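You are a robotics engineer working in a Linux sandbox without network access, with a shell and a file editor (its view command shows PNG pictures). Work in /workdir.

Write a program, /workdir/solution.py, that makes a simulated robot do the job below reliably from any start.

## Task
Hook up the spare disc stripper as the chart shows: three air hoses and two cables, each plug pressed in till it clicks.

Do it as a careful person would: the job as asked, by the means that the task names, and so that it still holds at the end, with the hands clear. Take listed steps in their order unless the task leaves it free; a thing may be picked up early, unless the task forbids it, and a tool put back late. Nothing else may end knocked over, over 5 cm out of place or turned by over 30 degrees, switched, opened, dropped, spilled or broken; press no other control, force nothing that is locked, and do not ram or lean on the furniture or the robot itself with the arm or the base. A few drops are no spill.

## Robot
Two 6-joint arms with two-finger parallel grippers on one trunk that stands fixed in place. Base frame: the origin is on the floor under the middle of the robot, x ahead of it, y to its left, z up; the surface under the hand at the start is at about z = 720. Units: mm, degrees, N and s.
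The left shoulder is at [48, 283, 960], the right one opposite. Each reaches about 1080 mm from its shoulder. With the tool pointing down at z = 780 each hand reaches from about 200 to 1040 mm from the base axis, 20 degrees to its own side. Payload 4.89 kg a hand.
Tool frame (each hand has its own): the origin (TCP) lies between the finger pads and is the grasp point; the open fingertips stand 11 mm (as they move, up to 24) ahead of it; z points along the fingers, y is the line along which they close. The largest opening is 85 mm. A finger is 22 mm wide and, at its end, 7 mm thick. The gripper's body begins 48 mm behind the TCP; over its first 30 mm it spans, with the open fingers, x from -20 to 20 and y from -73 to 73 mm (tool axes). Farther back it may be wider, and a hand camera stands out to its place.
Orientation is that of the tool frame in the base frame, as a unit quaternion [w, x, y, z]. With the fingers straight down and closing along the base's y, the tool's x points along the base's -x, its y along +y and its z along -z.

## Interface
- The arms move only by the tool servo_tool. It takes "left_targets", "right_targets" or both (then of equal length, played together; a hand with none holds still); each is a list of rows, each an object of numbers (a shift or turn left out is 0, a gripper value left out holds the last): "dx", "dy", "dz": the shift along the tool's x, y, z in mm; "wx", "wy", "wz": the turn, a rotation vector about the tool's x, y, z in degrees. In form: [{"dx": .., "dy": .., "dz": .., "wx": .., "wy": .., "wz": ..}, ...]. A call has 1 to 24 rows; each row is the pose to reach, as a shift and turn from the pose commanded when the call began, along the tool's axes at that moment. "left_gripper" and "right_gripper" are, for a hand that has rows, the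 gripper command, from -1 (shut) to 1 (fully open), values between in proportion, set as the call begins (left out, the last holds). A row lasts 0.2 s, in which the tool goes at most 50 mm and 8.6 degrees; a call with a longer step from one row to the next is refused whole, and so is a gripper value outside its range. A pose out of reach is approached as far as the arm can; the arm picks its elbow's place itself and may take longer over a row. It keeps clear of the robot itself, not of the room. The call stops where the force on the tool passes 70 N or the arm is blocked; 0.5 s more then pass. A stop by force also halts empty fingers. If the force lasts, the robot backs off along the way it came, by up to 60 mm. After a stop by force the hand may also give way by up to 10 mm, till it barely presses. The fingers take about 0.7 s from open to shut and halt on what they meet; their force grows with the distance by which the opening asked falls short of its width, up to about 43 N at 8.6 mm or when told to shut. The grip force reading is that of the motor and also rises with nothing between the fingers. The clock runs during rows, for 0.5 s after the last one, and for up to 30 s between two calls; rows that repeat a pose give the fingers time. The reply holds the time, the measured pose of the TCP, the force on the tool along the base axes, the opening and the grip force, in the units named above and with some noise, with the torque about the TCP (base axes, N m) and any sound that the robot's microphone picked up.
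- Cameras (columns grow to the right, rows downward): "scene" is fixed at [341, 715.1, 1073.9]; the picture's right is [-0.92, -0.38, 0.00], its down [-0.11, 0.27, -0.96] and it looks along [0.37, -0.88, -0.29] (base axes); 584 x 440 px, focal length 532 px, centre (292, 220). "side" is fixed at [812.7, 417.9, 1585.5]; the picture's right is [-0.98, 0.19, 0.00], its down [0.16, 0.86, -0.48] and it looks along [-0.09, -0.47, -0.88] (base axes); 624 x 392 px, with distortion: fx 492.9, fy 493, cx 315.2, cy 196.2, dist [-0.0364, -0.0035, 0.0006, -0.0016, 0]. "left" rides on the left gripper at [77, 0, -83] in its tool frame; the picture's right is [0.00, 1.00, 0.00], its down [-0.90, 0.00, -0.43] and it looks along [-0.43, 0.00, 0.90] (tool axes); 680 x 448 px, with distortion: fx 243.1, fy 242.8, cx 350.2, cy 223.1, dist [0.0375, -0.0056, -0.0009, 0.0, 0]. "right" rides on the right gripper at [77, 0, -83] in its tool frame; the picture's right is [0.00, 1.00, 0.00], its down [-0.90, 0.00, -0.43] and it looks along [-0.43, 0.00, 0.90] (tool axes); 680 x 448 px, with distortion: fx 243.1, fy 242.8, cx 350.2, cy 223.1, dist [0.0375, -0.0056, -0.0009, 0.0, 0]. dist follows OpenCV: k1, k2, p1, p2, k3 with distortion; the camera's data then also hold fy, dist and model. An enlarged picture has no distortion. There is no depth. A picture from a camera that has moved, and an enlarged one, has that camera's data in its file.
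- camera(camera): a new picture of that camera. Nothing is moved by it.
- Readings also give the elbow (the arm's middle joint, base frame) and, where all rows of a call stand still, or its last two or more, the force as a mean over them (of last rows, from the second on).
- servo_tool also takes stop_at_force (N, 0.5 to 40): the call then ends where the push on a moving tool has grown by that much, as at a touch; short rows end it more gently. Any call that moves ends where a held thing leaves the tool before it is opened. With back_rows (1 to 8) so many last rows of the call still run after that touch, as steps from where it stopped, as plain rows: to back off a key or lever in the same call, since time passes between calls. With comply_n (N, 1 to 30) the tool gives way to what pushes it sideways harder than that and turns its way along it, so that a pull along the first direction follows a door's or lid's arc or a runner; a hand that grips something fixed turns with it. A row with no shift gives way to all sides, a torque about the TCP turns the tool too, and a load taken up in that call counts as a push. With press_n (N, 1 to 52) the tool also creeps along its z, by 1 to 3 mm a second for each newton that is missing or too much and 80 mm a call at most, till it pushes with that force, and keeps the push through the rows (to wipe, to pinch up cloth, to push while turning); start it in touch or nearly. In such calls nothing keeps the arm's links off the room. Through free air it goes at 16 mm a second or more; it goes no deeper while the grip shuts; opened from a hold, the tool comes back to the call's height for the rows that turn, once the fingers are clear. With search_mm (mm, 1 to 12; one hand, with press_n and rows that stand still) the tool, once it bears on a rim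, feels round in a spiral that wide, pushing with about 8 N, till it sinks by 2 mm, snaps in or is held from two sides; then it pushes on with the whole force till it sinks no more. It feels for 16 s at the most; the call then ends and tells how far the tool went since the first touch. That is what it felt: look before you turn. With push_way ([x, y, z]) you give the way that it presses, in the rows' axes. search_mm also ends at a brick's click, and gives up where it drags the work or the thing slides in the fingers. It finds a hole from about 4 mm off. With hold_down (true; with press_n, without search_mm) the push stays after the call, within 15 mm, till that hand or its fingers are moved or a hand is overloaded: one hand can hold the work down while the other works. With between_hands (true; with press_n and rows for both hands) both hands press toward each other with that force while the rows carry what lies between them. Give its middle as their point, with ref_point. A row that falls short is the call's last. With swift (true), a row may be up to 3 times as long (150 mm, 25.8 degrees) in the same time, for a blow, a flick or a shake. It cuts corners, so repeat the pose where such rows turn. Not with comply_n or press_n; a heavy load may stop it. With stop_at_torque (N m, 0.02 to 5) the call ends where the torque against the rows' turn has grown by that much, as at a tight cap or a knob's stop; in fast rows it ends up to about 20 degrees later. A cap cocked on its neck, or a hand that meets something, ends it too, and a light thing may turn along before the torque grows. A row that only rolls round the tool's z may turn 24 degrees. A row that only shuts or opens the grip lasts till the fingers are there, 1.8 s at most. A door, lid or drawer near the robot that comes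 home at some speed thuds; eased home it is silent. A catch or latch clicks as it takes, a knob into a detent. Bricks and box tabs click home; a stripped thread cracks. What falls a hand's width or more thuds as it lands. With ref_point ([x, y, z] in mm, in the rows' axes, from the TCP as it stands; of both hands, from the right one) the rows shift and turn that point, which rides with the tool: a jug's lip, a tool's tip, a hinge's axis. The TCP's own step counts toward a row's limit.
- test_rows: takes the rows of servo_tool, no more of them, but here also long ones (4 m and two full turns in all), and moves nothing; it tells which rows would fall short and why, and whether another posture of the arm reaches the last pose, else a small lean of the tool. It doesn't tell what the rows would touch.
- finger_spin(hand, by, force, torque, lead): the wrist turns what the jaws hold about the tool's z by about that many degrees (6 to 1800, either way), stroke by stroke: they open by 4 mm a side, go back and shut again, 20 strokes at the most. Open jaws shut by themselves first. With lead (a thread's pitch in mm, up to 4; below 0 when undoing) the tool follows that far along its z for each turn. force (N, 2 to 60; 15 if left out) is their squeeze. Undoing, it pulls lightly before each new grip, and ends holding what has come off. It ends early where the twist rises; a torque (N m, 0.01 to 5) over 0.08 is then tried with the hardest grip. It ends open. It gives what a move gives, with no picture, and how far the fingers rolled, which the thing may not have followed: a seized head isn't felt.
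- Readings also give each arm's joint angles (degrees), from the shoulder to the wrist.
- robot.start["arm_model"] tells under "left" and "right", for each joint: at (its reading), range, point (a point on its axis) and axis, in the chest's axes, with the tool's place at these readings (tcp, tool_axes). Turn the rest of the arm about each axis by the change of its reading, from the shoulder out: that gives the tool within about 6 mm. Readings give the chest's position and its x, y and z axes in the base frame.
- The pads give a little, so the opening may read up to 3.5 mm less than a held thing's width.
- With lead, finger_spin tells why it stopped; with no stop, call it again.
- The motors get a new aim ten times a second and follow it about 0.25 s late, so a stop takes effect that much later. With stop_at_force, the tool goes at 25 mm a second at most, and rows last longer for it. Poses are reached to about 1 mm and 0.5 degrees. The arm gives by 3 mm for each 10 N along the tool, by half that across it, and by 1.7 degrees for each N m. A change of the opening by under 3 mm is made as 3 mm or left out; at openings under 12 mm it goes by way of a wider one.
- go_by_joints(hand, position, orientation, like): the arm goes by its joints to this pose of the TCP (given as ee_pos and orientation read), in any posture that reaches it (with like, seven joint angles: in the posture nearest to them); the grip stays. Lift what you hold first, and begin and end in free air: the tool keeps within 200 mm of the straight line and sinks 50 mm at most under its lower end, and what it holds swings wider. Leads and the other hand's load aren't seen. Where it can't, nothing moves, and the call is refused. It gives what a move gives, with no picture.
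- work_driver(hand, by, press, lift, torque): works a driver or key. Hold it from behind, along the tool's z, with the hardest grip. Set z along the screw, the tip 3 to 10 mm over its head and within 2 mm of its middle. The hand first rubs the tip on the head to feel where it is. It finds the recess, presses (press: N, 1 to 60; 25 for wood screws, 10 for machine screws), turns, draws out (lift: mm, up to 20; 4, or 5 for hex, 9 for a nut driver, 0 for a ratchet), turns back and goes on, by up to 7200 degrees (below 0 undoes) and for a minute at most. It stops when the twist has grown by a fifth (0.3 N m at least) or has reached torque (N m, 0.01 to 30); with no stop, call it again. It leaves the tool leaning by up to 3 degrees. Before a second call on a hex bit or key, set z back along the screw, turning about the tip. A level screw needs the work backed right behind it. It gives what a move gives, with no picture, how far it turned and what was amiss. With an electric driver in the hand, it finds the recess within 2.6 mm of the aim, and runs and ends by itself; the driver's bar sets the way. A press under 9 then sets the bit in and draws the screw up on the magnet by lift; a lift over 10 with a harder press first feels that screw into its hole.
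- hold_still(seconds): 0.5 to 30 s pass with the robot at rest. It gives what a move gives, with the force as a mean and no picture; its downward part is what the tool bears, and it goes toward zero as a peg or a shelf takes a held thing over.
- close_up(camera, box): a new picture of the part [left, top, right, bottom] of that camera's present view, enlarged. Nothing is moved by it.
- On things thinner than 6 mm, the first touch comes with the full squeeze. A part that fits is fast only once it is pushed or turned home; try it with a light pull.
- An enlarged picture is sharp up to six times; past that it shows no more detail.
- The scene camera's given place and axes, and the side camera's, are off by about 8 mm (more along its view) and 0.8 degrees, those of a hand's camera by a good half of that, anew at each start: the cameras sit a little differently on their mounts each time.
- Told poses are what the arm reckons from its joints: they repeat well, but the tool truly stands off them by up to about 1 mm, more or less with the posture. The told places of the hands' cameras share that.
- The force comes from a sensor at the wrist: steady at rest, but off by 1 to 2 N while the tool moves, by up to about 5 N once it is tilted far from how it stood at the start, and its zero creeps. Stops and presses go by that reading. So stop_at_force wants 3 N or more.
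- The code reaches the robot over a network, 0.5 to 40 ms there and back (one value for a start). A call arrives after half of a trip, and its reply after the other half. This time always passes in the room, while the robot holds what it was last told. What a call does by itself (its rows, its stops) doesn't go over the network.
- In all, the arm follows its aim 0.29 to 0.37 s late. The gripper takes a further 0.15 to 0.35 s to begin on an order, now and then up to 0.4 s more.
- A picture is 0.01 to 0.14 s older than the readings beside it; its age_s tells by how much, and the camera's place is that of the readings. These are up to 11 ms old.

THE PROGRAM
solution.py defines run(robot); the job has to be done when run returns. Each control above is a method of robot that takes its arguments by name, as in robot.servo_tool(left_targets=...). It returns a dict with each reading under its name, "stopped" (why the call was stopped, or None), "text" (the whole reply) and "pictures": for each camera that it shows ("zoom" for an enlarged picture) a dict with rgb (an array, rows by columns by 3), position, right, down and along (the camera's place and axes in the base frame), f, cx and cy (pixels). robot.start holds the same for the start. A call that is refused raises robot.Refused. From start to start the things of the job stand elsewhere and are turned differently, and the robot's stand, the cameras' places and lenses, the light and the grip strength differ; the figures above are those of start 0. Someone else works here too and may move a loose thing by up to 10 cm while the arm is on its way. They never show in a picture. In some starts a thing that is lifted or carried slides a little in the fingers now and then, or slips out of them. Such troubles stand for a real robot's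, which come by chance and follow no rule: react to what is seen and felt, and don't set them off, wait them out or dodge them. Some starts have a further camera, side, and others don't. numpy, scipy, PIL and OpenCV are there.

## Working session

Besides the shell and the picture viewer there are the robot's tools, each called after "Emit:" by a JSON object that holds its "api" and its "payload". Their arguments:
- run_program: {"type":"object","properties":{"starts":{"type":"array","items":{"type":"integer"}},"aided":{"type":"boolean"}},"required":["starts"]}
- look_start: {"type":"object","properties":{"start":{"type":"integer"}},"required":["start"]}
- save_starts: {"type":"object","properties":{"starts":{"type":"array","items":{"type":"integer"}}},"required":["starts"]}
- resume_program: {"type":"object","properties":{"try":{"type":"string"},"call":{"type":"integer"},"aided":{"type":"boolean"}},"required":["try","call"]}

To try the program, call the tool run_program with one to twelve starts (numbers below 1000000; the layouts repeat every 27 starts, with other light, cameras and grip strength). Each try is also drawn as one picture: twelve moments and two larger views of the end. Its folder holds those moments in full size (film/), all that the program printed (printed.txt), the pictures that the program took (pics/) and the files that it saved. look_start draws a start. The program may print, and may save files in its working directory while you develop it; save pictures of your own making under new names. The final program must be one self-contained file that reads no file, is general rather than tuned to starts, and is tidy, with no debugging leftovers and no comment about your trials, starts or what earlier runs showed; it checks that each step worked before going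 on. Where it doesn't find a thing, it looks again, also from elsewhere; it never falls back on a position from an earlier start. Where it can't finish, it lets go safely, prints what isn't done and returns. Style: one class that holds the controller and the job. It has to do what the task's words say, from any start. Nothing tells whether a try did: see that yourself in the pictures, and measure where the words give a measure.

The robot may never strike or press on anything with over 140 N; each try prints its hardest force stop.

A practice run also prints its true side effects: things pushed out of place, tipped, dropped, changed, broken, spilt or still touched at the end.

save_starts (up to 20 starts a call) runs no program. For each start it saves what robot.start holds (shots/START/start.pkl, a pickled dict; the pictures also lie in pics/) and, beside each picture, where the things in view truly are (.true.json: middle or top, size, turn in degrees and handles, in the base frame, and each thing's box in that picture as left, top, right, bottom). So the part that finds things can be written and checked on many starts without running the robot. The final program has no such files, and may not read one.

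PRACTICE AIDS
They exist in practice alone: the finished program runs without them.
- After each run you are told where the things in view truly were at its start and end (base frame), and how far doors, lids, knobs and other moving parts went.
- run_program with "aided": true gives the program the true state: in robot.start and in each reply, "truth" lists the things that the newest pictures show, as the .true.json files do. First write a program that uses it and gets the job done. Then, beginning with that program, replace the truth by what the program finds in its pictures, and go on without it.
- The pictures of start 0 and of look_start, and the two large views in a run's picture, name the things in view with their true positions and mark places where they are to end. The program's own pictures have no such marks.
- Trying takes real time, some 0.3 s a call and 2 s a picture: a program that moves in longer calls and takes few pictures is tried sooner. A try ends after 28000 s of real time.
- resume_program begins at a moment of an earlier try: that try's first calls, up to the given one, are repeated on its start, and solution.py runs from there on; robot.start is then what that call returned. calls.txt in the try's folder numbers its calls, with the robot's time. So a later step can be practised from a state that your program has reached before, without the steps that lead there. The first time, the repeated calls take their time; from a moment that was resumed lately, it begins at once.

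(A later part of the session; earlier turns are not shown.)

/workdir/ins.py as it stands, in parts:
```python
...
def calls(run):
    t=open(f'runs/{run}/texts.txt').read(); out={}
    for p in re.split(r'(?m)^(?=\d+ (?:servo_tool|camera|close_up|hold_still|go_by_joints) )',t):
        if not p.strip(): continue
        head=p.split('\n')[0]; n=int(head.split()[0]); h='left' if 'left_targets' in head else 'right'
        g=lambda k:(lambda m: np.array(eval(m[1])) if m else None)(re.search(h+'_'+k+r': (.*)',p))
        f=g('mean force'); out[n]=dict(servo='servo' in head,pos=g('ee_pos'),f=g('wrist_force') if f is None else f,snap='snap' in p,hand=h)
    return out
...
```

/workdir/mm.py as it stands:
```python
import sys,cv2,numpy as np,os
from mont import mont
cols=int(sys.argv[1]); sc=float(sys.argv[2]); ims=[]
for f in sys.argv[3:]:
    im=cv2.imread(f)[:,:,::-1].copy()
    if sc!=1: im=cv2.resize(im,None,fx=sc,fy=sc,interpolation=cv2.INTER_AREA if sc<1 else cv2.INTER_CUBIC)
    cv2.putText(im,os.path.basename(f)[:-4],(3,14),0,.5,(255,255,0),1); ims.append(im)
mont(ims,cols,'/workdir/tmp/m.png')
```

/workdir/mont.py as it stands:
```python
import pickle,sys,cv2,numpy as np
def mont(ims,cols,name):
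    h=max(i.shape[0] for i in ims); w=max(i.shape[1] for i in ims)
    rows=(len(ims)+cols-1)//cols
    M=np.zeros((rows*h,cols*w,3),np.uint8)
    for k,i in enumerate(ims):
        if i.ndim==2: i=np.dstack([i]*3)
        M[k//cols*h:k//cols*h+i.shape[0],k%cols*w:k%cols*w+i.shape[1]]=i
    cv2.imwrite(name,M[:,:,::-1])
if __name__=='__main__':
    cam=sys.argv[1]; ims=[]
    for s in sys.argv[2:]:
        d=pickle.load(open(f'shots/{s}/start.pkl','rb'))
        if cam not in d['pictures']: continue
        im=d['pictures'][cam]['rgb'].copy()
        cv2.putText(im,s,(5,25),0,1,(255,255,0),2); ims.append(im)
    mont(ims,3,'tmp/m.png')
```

```bash
cd /workdir && cat > lastz.py <<'EOF'
# paths of the final inspection's close-up of one socket (index in sorted order)
import sys,glob
for run in sys.argv[2:]:
    C=[l.split() for l in open(f'runs/{run}/calls.txt')]
    F=sorted((f for f in glob.glob(f'runs/{run}/pics/*.json') if '/000_' not in f),key=lambda f:int(f.split('/')[-1].split('_')[0]))
    F=dict(zip([int(c[0]) for c in C if c[3]!='servo_tool'],F))
    s=''.join('z' if c[3]=='close_up' else '.' for c in C); i=s.rfind('.'+'z'*10+'.')
    print(F[int(C[i+1+int(sys.argv[1])][0])][:-4]+'png')
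EOF
python3 mm.py 2 0.7 $(python3 lastz.py 1 086_start993786 086_start955993)
```

```text
(no output)
```

View /workdir/tmp/m.png

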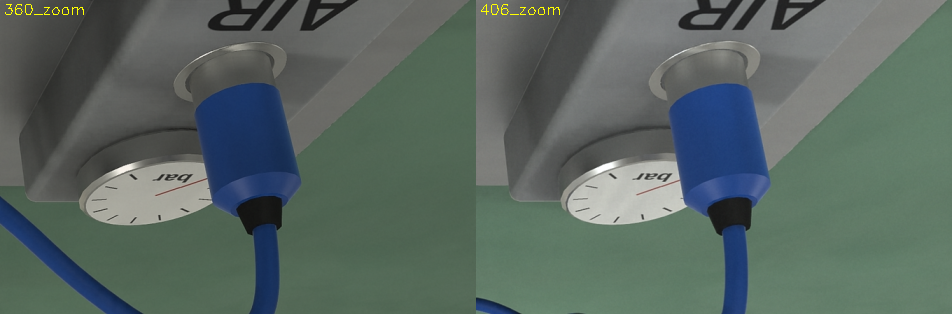

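Emit:
{"api": "run_program", "payload": {"starts": [954622,191114,483865,789685,979535,217652,624521,940025,102484,717708,942220,441192]}}

```text
start 954622: the program ran to its end; ended at 614 s after 350 calls; force stops 0; side effects: none; picture: runs/087_start954622/film.png
truly, at the start (base frame, mm): blue hose middle [597.0, 141.0, 723.0]; blue hose plug middle [593.0, 311.0, 728.0], turned 1.0 degrees; blue hose plug middle [600.0, -28.0, 728.0], turned -179.0 degrees; red hose middle [782.0, 88.0, 723.0]; red hose plug middle [782.0, 273.0, 728.0], turned -180.0 degrees; red hose plug middle [782.0, -97.0, 728.0], turned -1.0 degrees; green hose middle [867.0, 187.0, 723.0]; green hose plug middle [893.0, 370.0, 728.0], turned 175.0 degrees; green hose plug middle [857.0, 2.0, 728.0], turned -176.0 degrees; grey cable middle [887.0, 15.0, 723.0]; grey cable plug middle [906.0, 209.0, 728.0], turned 180.0 degrees; grey cable plug middle [859.0, -178.0, 728.0], turned -7.0 degrees; yellow cable middle [949.0, 169.0, 723.0]; yellow cable plug middle [946.0, 324.0, 728.0], turned -177.0 degrees; yellow cable plug middle [952.0, 14.0, 728.0], turned -8.0 degrees
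truly, at the end (base frame, mm): blue hose middle [735.0, 315.0, 789.0]; blue hose plug middle [698.0, 274.0, 763.0], turned 5.0 degrees; blue hose plug middle [676.0, 350.0, 757.0], turned -179.0 degrees; red hose middle [727.0, 158.0, 784.0]; red hose plug middle [698.0, 232.0, 763.0], turned -2.0 degrees; red hose plug middle [698.0, 68.0, 765.0], turned -166.0 degrees; green hose middle [745.0, 98.0, 794.0]; green hose plug middle [698.0, 190.0, 763.0], turned -5.0 degrees; green hose plug middle [698.0, 22.0, 765.0], turned 165.0 degrees; grey cable middle [715.0, 37.0, 855.0]; grey cable plug middle [698.0, 146.0, 763.0], turned -2.0 degrees; grey cable plug middle [698.0, -52.0, 761.0], turned 162.0 degrees; yellow cable middle [681.0, -102.0, 812.0]; yellow cable plug middle [698.0, -98.0, 761.0], turned 44.0 degrees; yellow cable plug middle [698.0, -165.0, 790.0], turned 179.0 degrees; primed test piece middle [615.0, -850.0, 734.0], turned -90.0 degrees
All ten plugs are home.

start 191114: the program ran to its end; ended at 503 s after 312 calls; force stops 0; side effects: none; picture: runs/087_start191114/film.png
truly, at the start (base frame, mm): blue hose middle [595.0, 147.0, 723.0]; blue hose plug middle [600.0, 317.0, 728.0], turned -2.0 degrees; blue hose plug middle [589.0, -22.0, 728.0], turned 178.0 degrees; red hose middle [813.0, -20.0, 723.0]; red hose plug middle [805.0, 165.0, 728.0], turned -177.0 degrees; red hose plug middle [820.0, -205.0, 728.0], turned 1.0 degrees; green hose middle [860.0, 47.0, 723.0]; green hose plug middle [877.0, 231.0, 728.0], turned 175.0 degrees; green hose plug middle [843.0, -137.0, 728.0], turned 176.0 degrees; grey cable middle [889.0, -78.0, 723.0]; grey cable plug middle [900.0, 116.0, 728.0],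 turned 179.0 degrees; grey cable plug middle [878.0, -273.0, 728.0], turned -178.0 degrees; yellow cable middle [917.0, 54.0, 723.0]; yellow cable plug middle [918.0, 209.0, 728.0], turned -178.0 degrees; yellow cable plug middle [916.0, -101.0, 728.0], turned -10.0 degrees
truly, at the end (base frame, mm): blue hose middle [725.0, 202.0, 786.0]; blue hose plug middle [676.0, 250.0, 757.0], turned -48.0 degrees; blue hose plug middle [698.0, 174.0, 763.0], turned 166.0 degrees; red hose middle [740.0, 44.0, 780.0]; red hose plug middle [698.0, 132.0, 763.0], turned 13.0 degrees; red hose plug middle [698.0, -32.0, 765.0], turned 179.0 degrees; green hose middle [748.0, -6.0, 800.0]; green hose plug middle [698.0, 90.0, 763.0], turned 11.0 degrees; green hose plug middle [698.0, -78.0, 765.0], turned 176.0 degrees; grey cable middle [718.0, -57.0, 855.0]; grey cable plug middle [698.0, 46.0, 763.0], turned 15.0 degrees; grey cable plug middle [698.0, -152.0, 761.0], turned -176.0 degrees; yellow cable middle [719.0, -232.0, 857.0]; yellow cable plug middle [698.0, -198.0, 761.0], turned -88.0 degrees; yellow cable plug middle [698.0, -265.0, 790.0], turned 176.0 degrees
All ten plugs are home.

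start 483865: the program ran to its end; ended at 593 s after 369 calls; force stops 0; side effects: none; picture: runs/087_start483865/film.png
truly, at the start (base frame, mm): blue hose middle [581.0, 28.0, 723.0]; blue hose plug middle [588.0, 197.0, 728.0], turned -3.0 degrees; blue hose plug middle [573.0, -142.0, 728.0], turned 178.0 degrees; red hose middle [789.0, 21.0, 723.0]; red hose plug middle [784.0, 206.0, 728.0], turned -178.0 degrees; red hose plug middle [794.0, -164.0, 728.0], turned 0.0 degrees; green hose middle [844.0, 57.0, 723.0]; green hose plug middle [827.0, 241.0, 728.0], turned -174.0 degrees; green hose plug middle [865.0, -126.0, 728.0], turned 3.0 degrees; grey cable middle [857.0, -132.0, 723.0]; grey cable plug middle [893.0, 60.0, 728.0], turned 171.0 degrees; grey cable plug middle [820.0, -323.0, 728.0], turned 174.0 degrees; yellow cable middle [937.0, 92.0, 723.0]; yellow cable plug middle [936.0, 247.0, 728.0], turned -178.0 degrees; yellow cable plug middle [938.0, -63.0, 728.0], turned -9.0 degrees
truly, at the end (base frame, mm): blue hose middle [703.0, 175.0, 782.0]; blue hose plug middle [698.0, 174.0, 763.0], turned 4.0 degrees; blue hose plug middle [676.0, 250.0, 757.0], turned -165.0 degrees; red hose middle [745.0, 42.0, 786.0]; red hose plug middle [698.0, 132.0, 763.0], turned -16.0 degrees; red hose plug middle [698.0, -32.0, 765.0], turned -180.0 degrees; green hose middle [746.0, -3.0, 792.0]; green hose plug middle [698.0, 90.0, 763.0], turned -15.0 degrees; green hose plug middle [698.0, -78.0, 765.0], turned -160.0 degrees; grey cable middle [719.0, -57.0, 855.0]; grey cable plug middle [698.0, 46.0, 763.0], turned 16.0 degrees; grey cable plug middle [698.0, -152.0, 761.0], turned -179.0 degrees; yellow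 cable middle [714.0, -233.0, 859.0]; yellow cable plug middle [698.0, -265.0, 790.0], turned -7.0 degrees; yellow cable plug middle [698.0, -198.0, 761.0], turned 162.0 degrees
All ten plugs are home.

start 789685: the program ran to its end; ended at 798 s after 486 calls; force stops 0; side effects: none; picture: runs/087_start789685/film.png
truly, at the start (base frame, mm): blue hose middle [597.0, -113.0, 723.0]; blue hose plug middle [602.0, 57.0, 728.0], turned -1.0 degrees; blue hose plug middle [598.0, -284.0, 728.0], turned -177.0 degrees; red hose middle [807.0, -143.0, 723.0]; red hose plug middle [804.0, 42.0, 728.0], turned -177.0 degrees; red hose plug middle [813.0, -328.0, 728.0], turned 1.0 degrees; green hose middle [824.0, 76.0, 725.0]; green hose plug middle [818.0, 249.0, 728.0], turned 8.0 degrees; green hose plug middle [736.0, 8.0, 750.0], turned 44.0 degrees; grey cable middle [899.0, -21.0, 732.0]; grey cable plug middle [883.0, 171.0, 728.0], turned -163.0 degrees; grey cable plug middle [863.0, -210.0, 728.0], turned -23.0 degrees; yellow cable middle [906.0, -98.0, 723.0]; yellow cable plug middle [908.0, 57.0, 728.0], turned -7.0 degrees; yellow cable plug middle [904.0, -253.0, 728.0], turned -37.0 degrees
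truly, at the end (base frame, mm): blue hose middle [708.0, 178.0, 787.0]; blue hose plug middle [698.0, 124.0, 763.0], turned 14.0 degrees; blue hose plug middle [676.0, 200.0, 757.0], turned 164.0 degrees; red hose middle [735.0, -4.0, 773.0]; red hose plug middle [698.0, 82.0, 763.0], turned 0.0 degrees; red hose plug middle [698.0, -82.0, 765.0], turned 167.0 degrees; green hose middle [680.0, -60.0, 776.0]; green hose plug middle [698.0, -128.0, 765.0], turned -149.0 degrees; green hose plug middle [698.0, 40.0, 763.0], turned -45.0 degrees; grey cable middle [717.0, -102.0, 854.0]; grey cable plug middle [698.0, -4.0, 763.0], turned -75.0 degrees; grey cable plug middle [698.0, -202.0, 761.0], turned -101.0 degrees; yellow cable middle [715.0, -279.0, 860.0]; yellow cable plug middle [698.0, -248.0, 761.0], turned -1.0 degrees; yellow cable plug middle [698.0, -315.0, 790.0], turned 178.0 degrees
All ten plugs are home.

start 979535: the program ran to its end; ended at 1155 s after 693 calls; force stops 0; side effects: none; picture: runs/087_start979535/film.png
truly, at the start (base frame, mm): blue hose middle [583.0, 13.0, 723.0]; blue hose plug middle [584.0, 183.0, 728.0], turned -1.0 degrees; blue hose plug middle [582.0, -157.0, 728.0], turned 180.0 degrees; red hose middle [790.0, -70.0, 723.0]; red hose plug middle [773.0, 113.0, 728.0], turned 1.0 degrees; red hose plug middle [806.0, -252.0, 728.0], turned -179.0 degrees; green hose middle [818.0, 74.0, 723.0]; green hose plug middle [821.0, 246.0, 728.0], turned 159.0 degrees; green hose plug middle [851.0, -103.0, 728.0], turned 3.0 degrees; grey cable middle [798.0, 71.0, 728.0]; grey cable plug middle [874.0, 249.0, 728.0], turned 150.0 degrees; grey cable plug middle [773.0, -121.0, 728.0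], turned -2.0 degrees; yellow cable middle [959.0, 84.0, 723.0]; yellow cable plug middle [957.0, 239.0, 728.0], turned -177.0 degrees; yellow cable plug middle [961.0, -71.0, 728.0], turned -8.0 degrees
truly, at the end (base frame, mm): blue hose middle [724.0, 205.0, 786.0]; blue hose plug middle [698.0, 174.0, 763.0], turned 3.0 degrees; blue hose plug middle [676.0, 250.0, 757.0], turned 98.0 degrees; red hose middle [726.0, 36.0, 777.0]; red hose plug middle [698.0, 132.0, 763.0], turned -14.0 degrees; red hose plug middle [698.0, -32.0, 765.0], turned 78.0 degrees; green hose middle [737.0, 34.0, 772.0]; green hose plug middle [698.0, 90.0, 763.0], turned 2.0 degrees; green hose plug middle [698.0, -78.0, 765.0], turned 178.0 degrees; grey cable middle [702.0, -66.0, 853.0]; grey cable plug middle [698.0, 46.0, 763.0], turned 71.0 degrees; grey cable plug middle [698.0, -152.0, 761.0], turned 74.0 degrees; yellow cable middle [717.0, -229.0, 859.0]; yellow cable plug middle [698.0, -198.0, 761.0], turned -18.0 degrees; yellow cable plug middle [698.0, -265.0, 790.0], turned -176.0 degrees
All ten plugs are home.

start 217652: the program ran to its end; ended at 966 s after 574 calls; force stops 0; side effects: none; picture: runs/087_start217652/film.png
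truly, at the start (base frame, mm): blue hose middle [566.0, 41.0, 723.0]; blue hose plug middle [551.0, 211.0, 728.0], turned 5.0 degrees; blue hose plug middle [581.0, -128.0, 728.0], turned -175.0 degrees; red hose middle [805.0, -4.0, 724.0]; red hose plug middle [809.0, 175.0, 728.0], turned 172.0 degrees; red hose plug middle [809.0, -186.0, 728.0], turned -4.0 degrees; green hose middle [801.0, 73.0, 724.0]; green hose plug middle [801.0, 247.0, 728.0], turned -13.0 degrees; green hose plug middle [782.0, -92.0, 728.0], turned 161.0 degrees; grey cable middle [917.0, -71.0, 723.0]; grey cable plug middle [868.0, 118.0, 728.0], turned -164.0 degrees; grey cable plug middle [964.0, -260.0, 728.0], turned -161.0 degrees; yellow cable middle [903.0, 116.0, 723.0]; yellow cable plug middle [891.0, 271.0, 728.0], turned -173.0 degrees; yellow cable plug middle [916.0, -38.0, 728.0], turned -5.0 degrees
truly, at the end (base frame, mm): blue hose middle [670.0, 191.0, 772.0]; blue hose plug middle [698.0, 174.0, 763.0], turned 3.0 degrees; blue hose plug middle [676.0, 250.0, 757.0], turned 165.0 degrees; red hose middle [731.0, 65.0, 765.0]; red hose plug middle [698.0, 132.0, 763.0], turned -18.0 degrees; red hose plug middle [698.0, -32.0, 765.0], turned -165.0 degrees; green hose middle [726.0, 14.0, 765.0]; green hose plug middle [698.0, -78.0, 766.0], turned 165.0 degrees; green hose plug middle [698.0, 90.0, 763.0], turned 115.0 degrees; grey cable middle [715.0, -62.0, 855.0]; grey cable plug middle [698.0, 46.0, 763.0], turned -4.0 degrees; grey cable plug middle [698.0, -152.0, 761.0], turned 167.0 degrees; yellow cable middle [712.0, -228.0, 860.0]; yellow cable plug middle [698.0, -198.0, 761.0], turned -57.0 degrees; yellow cable plug middle [698.0, -265.0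, 790.0], turned -168.0 degrees
All ten plugs are home.

start 624521: the program ran to its end; ended at 598 s after 346 calls; force stops 0; side effects: none; picture: runs/087_start624521/film.png
truly, at the start (base frame, mm): blue hose middle [563.0, -29.0, 723.0]; blue hose plug middle [585.0, 139.0, 728.0], turned -8.0 degrees; blue hose plug middle [541.0, -198.0, 728.0], turned 173.0 degrees; red hose middle [780.0, -127.0, 723.0]; red hose plug middle [787.0, 58.0, 728.0], turned 178.0 degrees; red hose plug middle [773.0, -312.0, 728.0], turned -3.0 degrees; green hose middle [841.0, 25.0, 723.0]; green hose plug middle [827.0, 209.0, 728.0], turned -175.0 degrees; green hose plug middle [855.0, -160.0, 728.0], turned -175.0 degrees; grey cable middle [898.0, -190.0, 723.0]; grey cable plug middle [883.0, 5.0, 728.0], turned -174.0 degrees; grey cable plug middle [913.0, -384.0, 728.0], turned -170.0 degrees; yellow cable middle [912.0, -58.0, 723.0]; yellow cable plug middle [887.0, 95.0, 728.0], turned -169.0 degrees; yellow cable plug middle [937.0, -211.0, 728.0], turned 0.0 degrees
truly, at the end (base frame, mm): blue hose middle [733.0, 115.0, 783.0]; blue hose plug middle [698.0, 74.0, 763.0], turned 4.0 degrees; blue hose plug middle [676.0, 150.0, 757.0], turned 167.0 degrees; red hose middle [739.0, -70.0, 791.0]; red hose plug middle [698.0, 32.0, 763.0], turned -74.0 degrees; red hose plug middle [698.0, -132.0, 765.0], turned -165.0 degrees; green hose middle [747.0, -99.0, 789.0]; green hose plug middle [698.0, -10.0, 763.0], turned -9.0 degrees; green hose plug middle [698.0, -178.0, 765.0], turned 179.0 degrees; grey cable middle [726.0, -155.0, 851.0]; grey cable plug middle [698.0, -54.0, 763.0], turned 15.0 degrees; grey cable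 plug middle [698.0, -252.0, 761.0], turned 177.0 degrees; yellow cable middle [674.0, -308.0, 812.0]; yellow cable plug middle [698.0, -365.0, 790.0], turned -6.0 degrees; yellow cable plug middle [698.0, -298.0, 761.0], turned -107.0 degrees
All ten plugs are home.

start 940025: the program ran to its end; ended at 632 s after 364 calls; force stops 0; side effects: none; picture: runs/087_start940025/film.png
truly, at the start (base frame, mm): blue hose middle [575.0, -106.0, 723.0]; blue hose plug middle [589.0, 64.0, 728.0], turned -5.0 degrees; blue hose plug middle [560.0, -275.0, 728.0], turned 175.0 degrees; red hose middle [813.0, -168.0, 723.0]; red hose plug middle [813.0, 17.0, 728.0], turned -180.0 degrees; red hose plug middle [813.0, -353.0, 728.0], turned -1.0 degrees; green hose middle [782.0, 34.0, 723.0]; green hose plug middle [787.0, 219.0, 728.0], turned 179.0 degrees; green hose plug middle [777.0, -151.0, 728.0], turned 179.0 degrees; grey cable middle [938.0, -163.0, 723.0]; grey cable plug middle [966.0, 25.0, 728.0], turned -22.0 degrees; grey cable plug middle [959.0, -355.0, 728.0], turned -166.0 degrees; yellow cable middle [873.0, -39.0, 723.0]; yellow cable plug middle [880.0, 115.0, 728.0], turned 180.0 degrees; yellow cable plug middle [865.0, -194.0, 728.0], turned -178.0 degrees
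truly, at the end (base frame, mm): blue hose middle [709.0, 104.0, 784.0]; blue hose plug middle [698.0, 74.0, 763.0], turned 0.0 degrees; blue hose plug middle [676.0, 150.0, 757.0], turned 68.0 degrees; red hose middle [744.0, -60.0, 787.0]; red hose plug middle [698.0, 32.0, 763.0], turned -17.0 degrees; red hose plug middle [698.0, -132.0, 765.0], turned 179.0 degrees; green hose middle [747.0, -96.0, 789.0]; green hose plug middle [698.0, -10.0, 763.0], turned 15.0 degrees; green hose plug middle [698.0, -178.0, 765.0], turned 165.0 degrees; grey cable middle [722.0, -157.0, 853.0]; grey cable plug middle [698.0, -54.0, 763.0], turned 17.0 degrees; grey cable plug middle [698.0, -252.0, 761.0], turned -179.0 degrees; yellow cable middle [713.0, -327.0, 860.0]; yellow cable plug middle [698.0, -298.0, 761.0], turned 10.0 degrees; yellow cable plug middle [698.0, -365.0, 790.0], turned -177.0 degrees
All ten plugs are home.

start 102484: the program ran to its end; ended at 818 s after 507 calls; force stops 0; side effects: none; picture: runs/087_start102484/film.png
truly, at the start (base frame, mm): blue hose middle [571.0, -17.0, 723.0]; blue hose plug middle [553.0, 152.0, 728.0], turned 6.0 degrees; blue hose plug middle [588.0, -186.0, 728.0], turned -174.0 degrees; red hose middle [798.0, -41.0, 723.0]; red hose plug middle [798.0, 145.0, 728.0], turned -1.0 degrees; red hose plug middle [794.0, -225.0, 728.0], turned 177.0 degrees; green hose middle [878.0, 64.0, 723.0]; green hose plug middle [894.0, 247.0, 728.0], turned 177.0 degrees; green hose plug middle [860.0, -119.0, 728.0], turned -1.0 degrees; grey cable middle [852.0, -115.0, 723.0]; grey cable plug middle [858.0, 80.0, 728.0], turned -8.0 degrees; grey cable plug middle [843.0, -309.0, 728.0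], turned 178.0 degrees; yellow cable middle [893.0, -64.0, 728.0]; yellow cable plug middle [930.0, 85.0, 728.0], turned 176.0 degrees; yellow cable plug middle [809.0, -188.0, 733.0], turned -53.0 degrees
truly, at the end (base frame, mm): blue hose middle [734.0, 218.0, 786.0]; blue hose plug middle [698.0, 174.0, 763.0], turned 4.0 degrees; blue hose plug middle [676.0, 250.0, 757.0], turned -166.0 degrees; red hose middle [735.0, 25.0, 785.0]; red hose plug middle [698.0, 132.0, 763.0], turned -19.0 degrees; red hose plug middle [698.0, -33.0, 765.0], turned 164.0 degrees; green hose middle [740.0, -5.0, 784.0]; green hose plug middle [698.0, 90.0, 763.0], turned -13.0 degrees; green hose plug middle [698.0, -78.0, 765.0], turned -169.0 degrees; grey cable middle [689.0, -88.0, 812.0]; grey cable plug middle [698.0, 46.0, 763.0], turned 15.0 degrees; grey cable plug middle [698.0, -152.0, 761.0], turned -180.0 degrees; yellow cable middle [684.0, -214.0, 805.0]; yellow cable plug middle [698.0, -199.0, 761.0], turned -109.0 degrees; yellow cable plug middle [698.0, -265.0, 791.0], turned 16.0 degrees
All ten plugs are home.

start 717708: the program ran to its end; ended at 869 s after 506 calls; force stops 0; side effects: none; picture: runs/087_start717708/film.png
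truly, at the start (base frame, mm): blue hose middle [567.0, -44.0, 723.0]; blue hose plug middle [576.0, 126.0, 728.0], turned -3.0 degrees; blue hose plug middle [557.0, -213.0, 728.0], turned 177.0 degrees; red hose middle [798.0, -19.0, 724.0]; red hose plug middle [806.0, 165.0, 728.0], turned 175.0 degrees; red hose plug middle [796.0, -203.0, 728.0], turned -2.0 degrees; green hose middle [828.0, 50.0, 723.0]; green hose plug middle [843.0, 232.0, 728.0], turned 176.0 degrees; green hose plug middle [777.0, -119.0, 728.0], turned -18.0 degrees; grey cable middle [875.0, 24.0, 723.0]; grey cable plug middle [885.0, 219.0, 728.0], turned 179.0 degrees; grey cable plug middle [865.0, -171.0, 728.0], turned -178.0 degrees; yellow cable middle [930.0, 8.0, 723.0]; yellow cable plug middle [931.0, 163.0, 728.0], turned -178.0 degrees; yellow cable plug middle [930.0, -147.0, 728.0], turned -9.0 degrees
truly, at the end (base frame, mm): blue hose middle [664.0, 192.0, 773.0]; blue hose plug middle [698.0, 174.0, 763.0], turned 3.0 degrees; blue hose plug middle [676.0, 250.0, 757.0], turned 139.0 degrees; red hose middle [741.0, 43.0, 780.0]; red hose plug middle [698.0, 132.0, 763.0], turned -16.0 degrees; red hose plug middle [698.0, -32.0, 765.0], turned -165.0 degrees; green hose middle [730.0, -24.0, 805.0]; green hose plug middle [698.0, 90.0, 763.0], turned -14.0 degrees; green hose plug middle [698.0, -78.0, 765.0], turned 106.0 degrees; grey cable middle [717.0, -56.0, 855.0]; grey cable plug middle [698.0, 46.0, 763.0], turned 16.0 degrees; grey cable plug middle [698.0, -152.0, 761.0], turned -171.0 degrees; yellow cable middle [677.0, -203.0, 811.0]; yellow cable plug middle [698.0, -265.0, 790.0], turned -1.0 degrees; yellow cable plug middle [698.0, -198.0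, 761.0], turned -86.0 degrees
All ten plugs are home.

start 942220: the program ran to its end; ended at 1118 s after 587 calls; force stops 0; side effects: none; picture: runs/087_start942220/film.png
truly, at the start (base frame, mm): blue hose middle [575.0, -48.0, 723.0]; blue hose plug middle [581.0, 122.0, 728.0], turned -2.0 degrees; blue hose plug middle [569.0, -218.0, 728.0], turned 178.0 degrees; red hose middle [779.0, -172.0, 732.0]; red hose plug middle [678.0, -31.0, 762.0], turned 54.0 degrees; red hose plug middle [797.0, -348.0, 728.0], turned 178.0 degrees; green hose middle [783.0, 22.0, 723.0]; green hose plug middle [788.0, 207.0, 728.0], turned -179.0 degrees; green hose plug middle [818.0, -159.0, 728.0], turned 24.0 degrees; grey cable middle [852.0, -203.0, 723.0]; grey cable plug middle [865.0, -9.0, 728.0], turned 178.0 degrees; grey cable plug middle [838.0, -398.0, 728.0], turned -179.0 degrees; yellow cable middle [922.0, -124.0, 723.0]; yellow cable plug middle [930.0, 30.0, 728.0], turned 179.0 degrees; yellow cable plug middle [913.0, -279.0, 728.0], turned -12.0 degrees
truly, at the end (base frame, mm): blue hose middle [680.0, 73.0, 779.0]; blue hose plug middle [698.0, 74.0, 763.0], turned 3.0 degrees; blue hose plug middle [676.0, 150.0, 757.0], turned 169.0 degrees; red hose middle [739.0, -68.0, 775.0]; red hose plug middle [698.0, 32.0, 763.0], turned 0.0 degrees; red hose plug middle [698.0, -132.0, 766.0], turned 165.0 degrees; green hose middle [732.0, -121.0, 791.0]; green hose plug middle [698.0, -178.0, 765.0], turned -74.0 degrees; green hose plug middle [698.0, -10.0, 763.0], turned 136.0 degrees; grey cable middle [708.0, -150.0, 857.0]; grey cable plug middle [698.0, -54.0, 763.0], turned 43.0 degrees; grey cable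 plug middle [698.0, -252.0, 761.0], turned 180.0 degrees; yellow cable middle [688.0, -303.0, 805.0]; yellow cable plug middle [698.0, -298.0, 761.0], turned 44.0 degrees; yellow cable plug middle [698.0, -365.0, 790.0], turned 73.0 degrees
All ten plugs are home.

start 441192: the program ran to its end; ended at 724 s after 440 calls; force stops 0; side effects: none; picture: runs/087_start441192/film.png
truly, at the start (base frame, mm): blue hose middle [593.0, 116.0, 723.0]; blue hose plug middle [586.0, 286.0, 728.0], turned 2.0 degrees; blue hose plug middle [596.0, -54.0, 728.0], turned -180.0 degrees; red hose middle [745.0, -3.0, 726.0]; red hose plug middle [609.0, 12.0, 733.0], turned 116.0 degrees; red hose plug middle [782.0, -156.0, 728.0], turned -178.0 degrees; green hose middle [795.0, 134.0, 723.0]; green hose plug middle [800.0, 319.0, 728.0], turned -179.0 degrees; green hose plug middle [781.0, -50.0, 728.0], turned -13.0 degrees; grey cable middle [910.0, 11.0, 723.0]; grey cable plug middle [863.0, 201.0, 728.0], turned -165.0 degrees; grey cable plug middle [956.0, -178.0, 728.0], turned -161.0 degrees; yellow cable middle [951.0, 161.0, 723.0]; yellow cable plug middle [949.0, 316.0, 728.0], turned -177.0 degrees; yellow cable plug middle [953.0, 6.0, 728.0], turned -8.0 degrees
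truly, at the end (base frame, mm): blue hose middle [730.0, 267.0, 782.0]; blue hose plug middle [698.0, 224.0, 763.0], turned 15.0 degrees; blue hose plug middle [676.0, 300.0, 757.0], turned 159.0 degrees; red hose middle [728.0, 116.0, 768.0]; red hose plug middle [698.0, 182.0, 763.0], turned 14.0 degrees; red hose plug middle [698.0, 18.0, 765.0], turned 170.0 degrees; green hose middle [682.0, 53.0, 802.0]; green hose plug middle [698.0, -28.0, 765.0], turned 167.0 degrees; green hose plug middle [697.0, 140.0, 763.0], turned 16.0 degrees; grey cable middle [716.0, -12.0, 855.0]; grey cable plug middle [698.0, 96.0, 764.0], turned 1.0 degrees; grey cable plug middle [698.0, -102.0, 761.0], turned 166.0 degrees; yellow cable middle [720.0, -182.0, 856.0]; yellow cable plug middle [698.0, -148.0, 761.0], turned -81.0 degrees; yellow cable plug middle [698.0, -215.0, 790.0], turned -179.0 degrees
All ten plugs are home.
```

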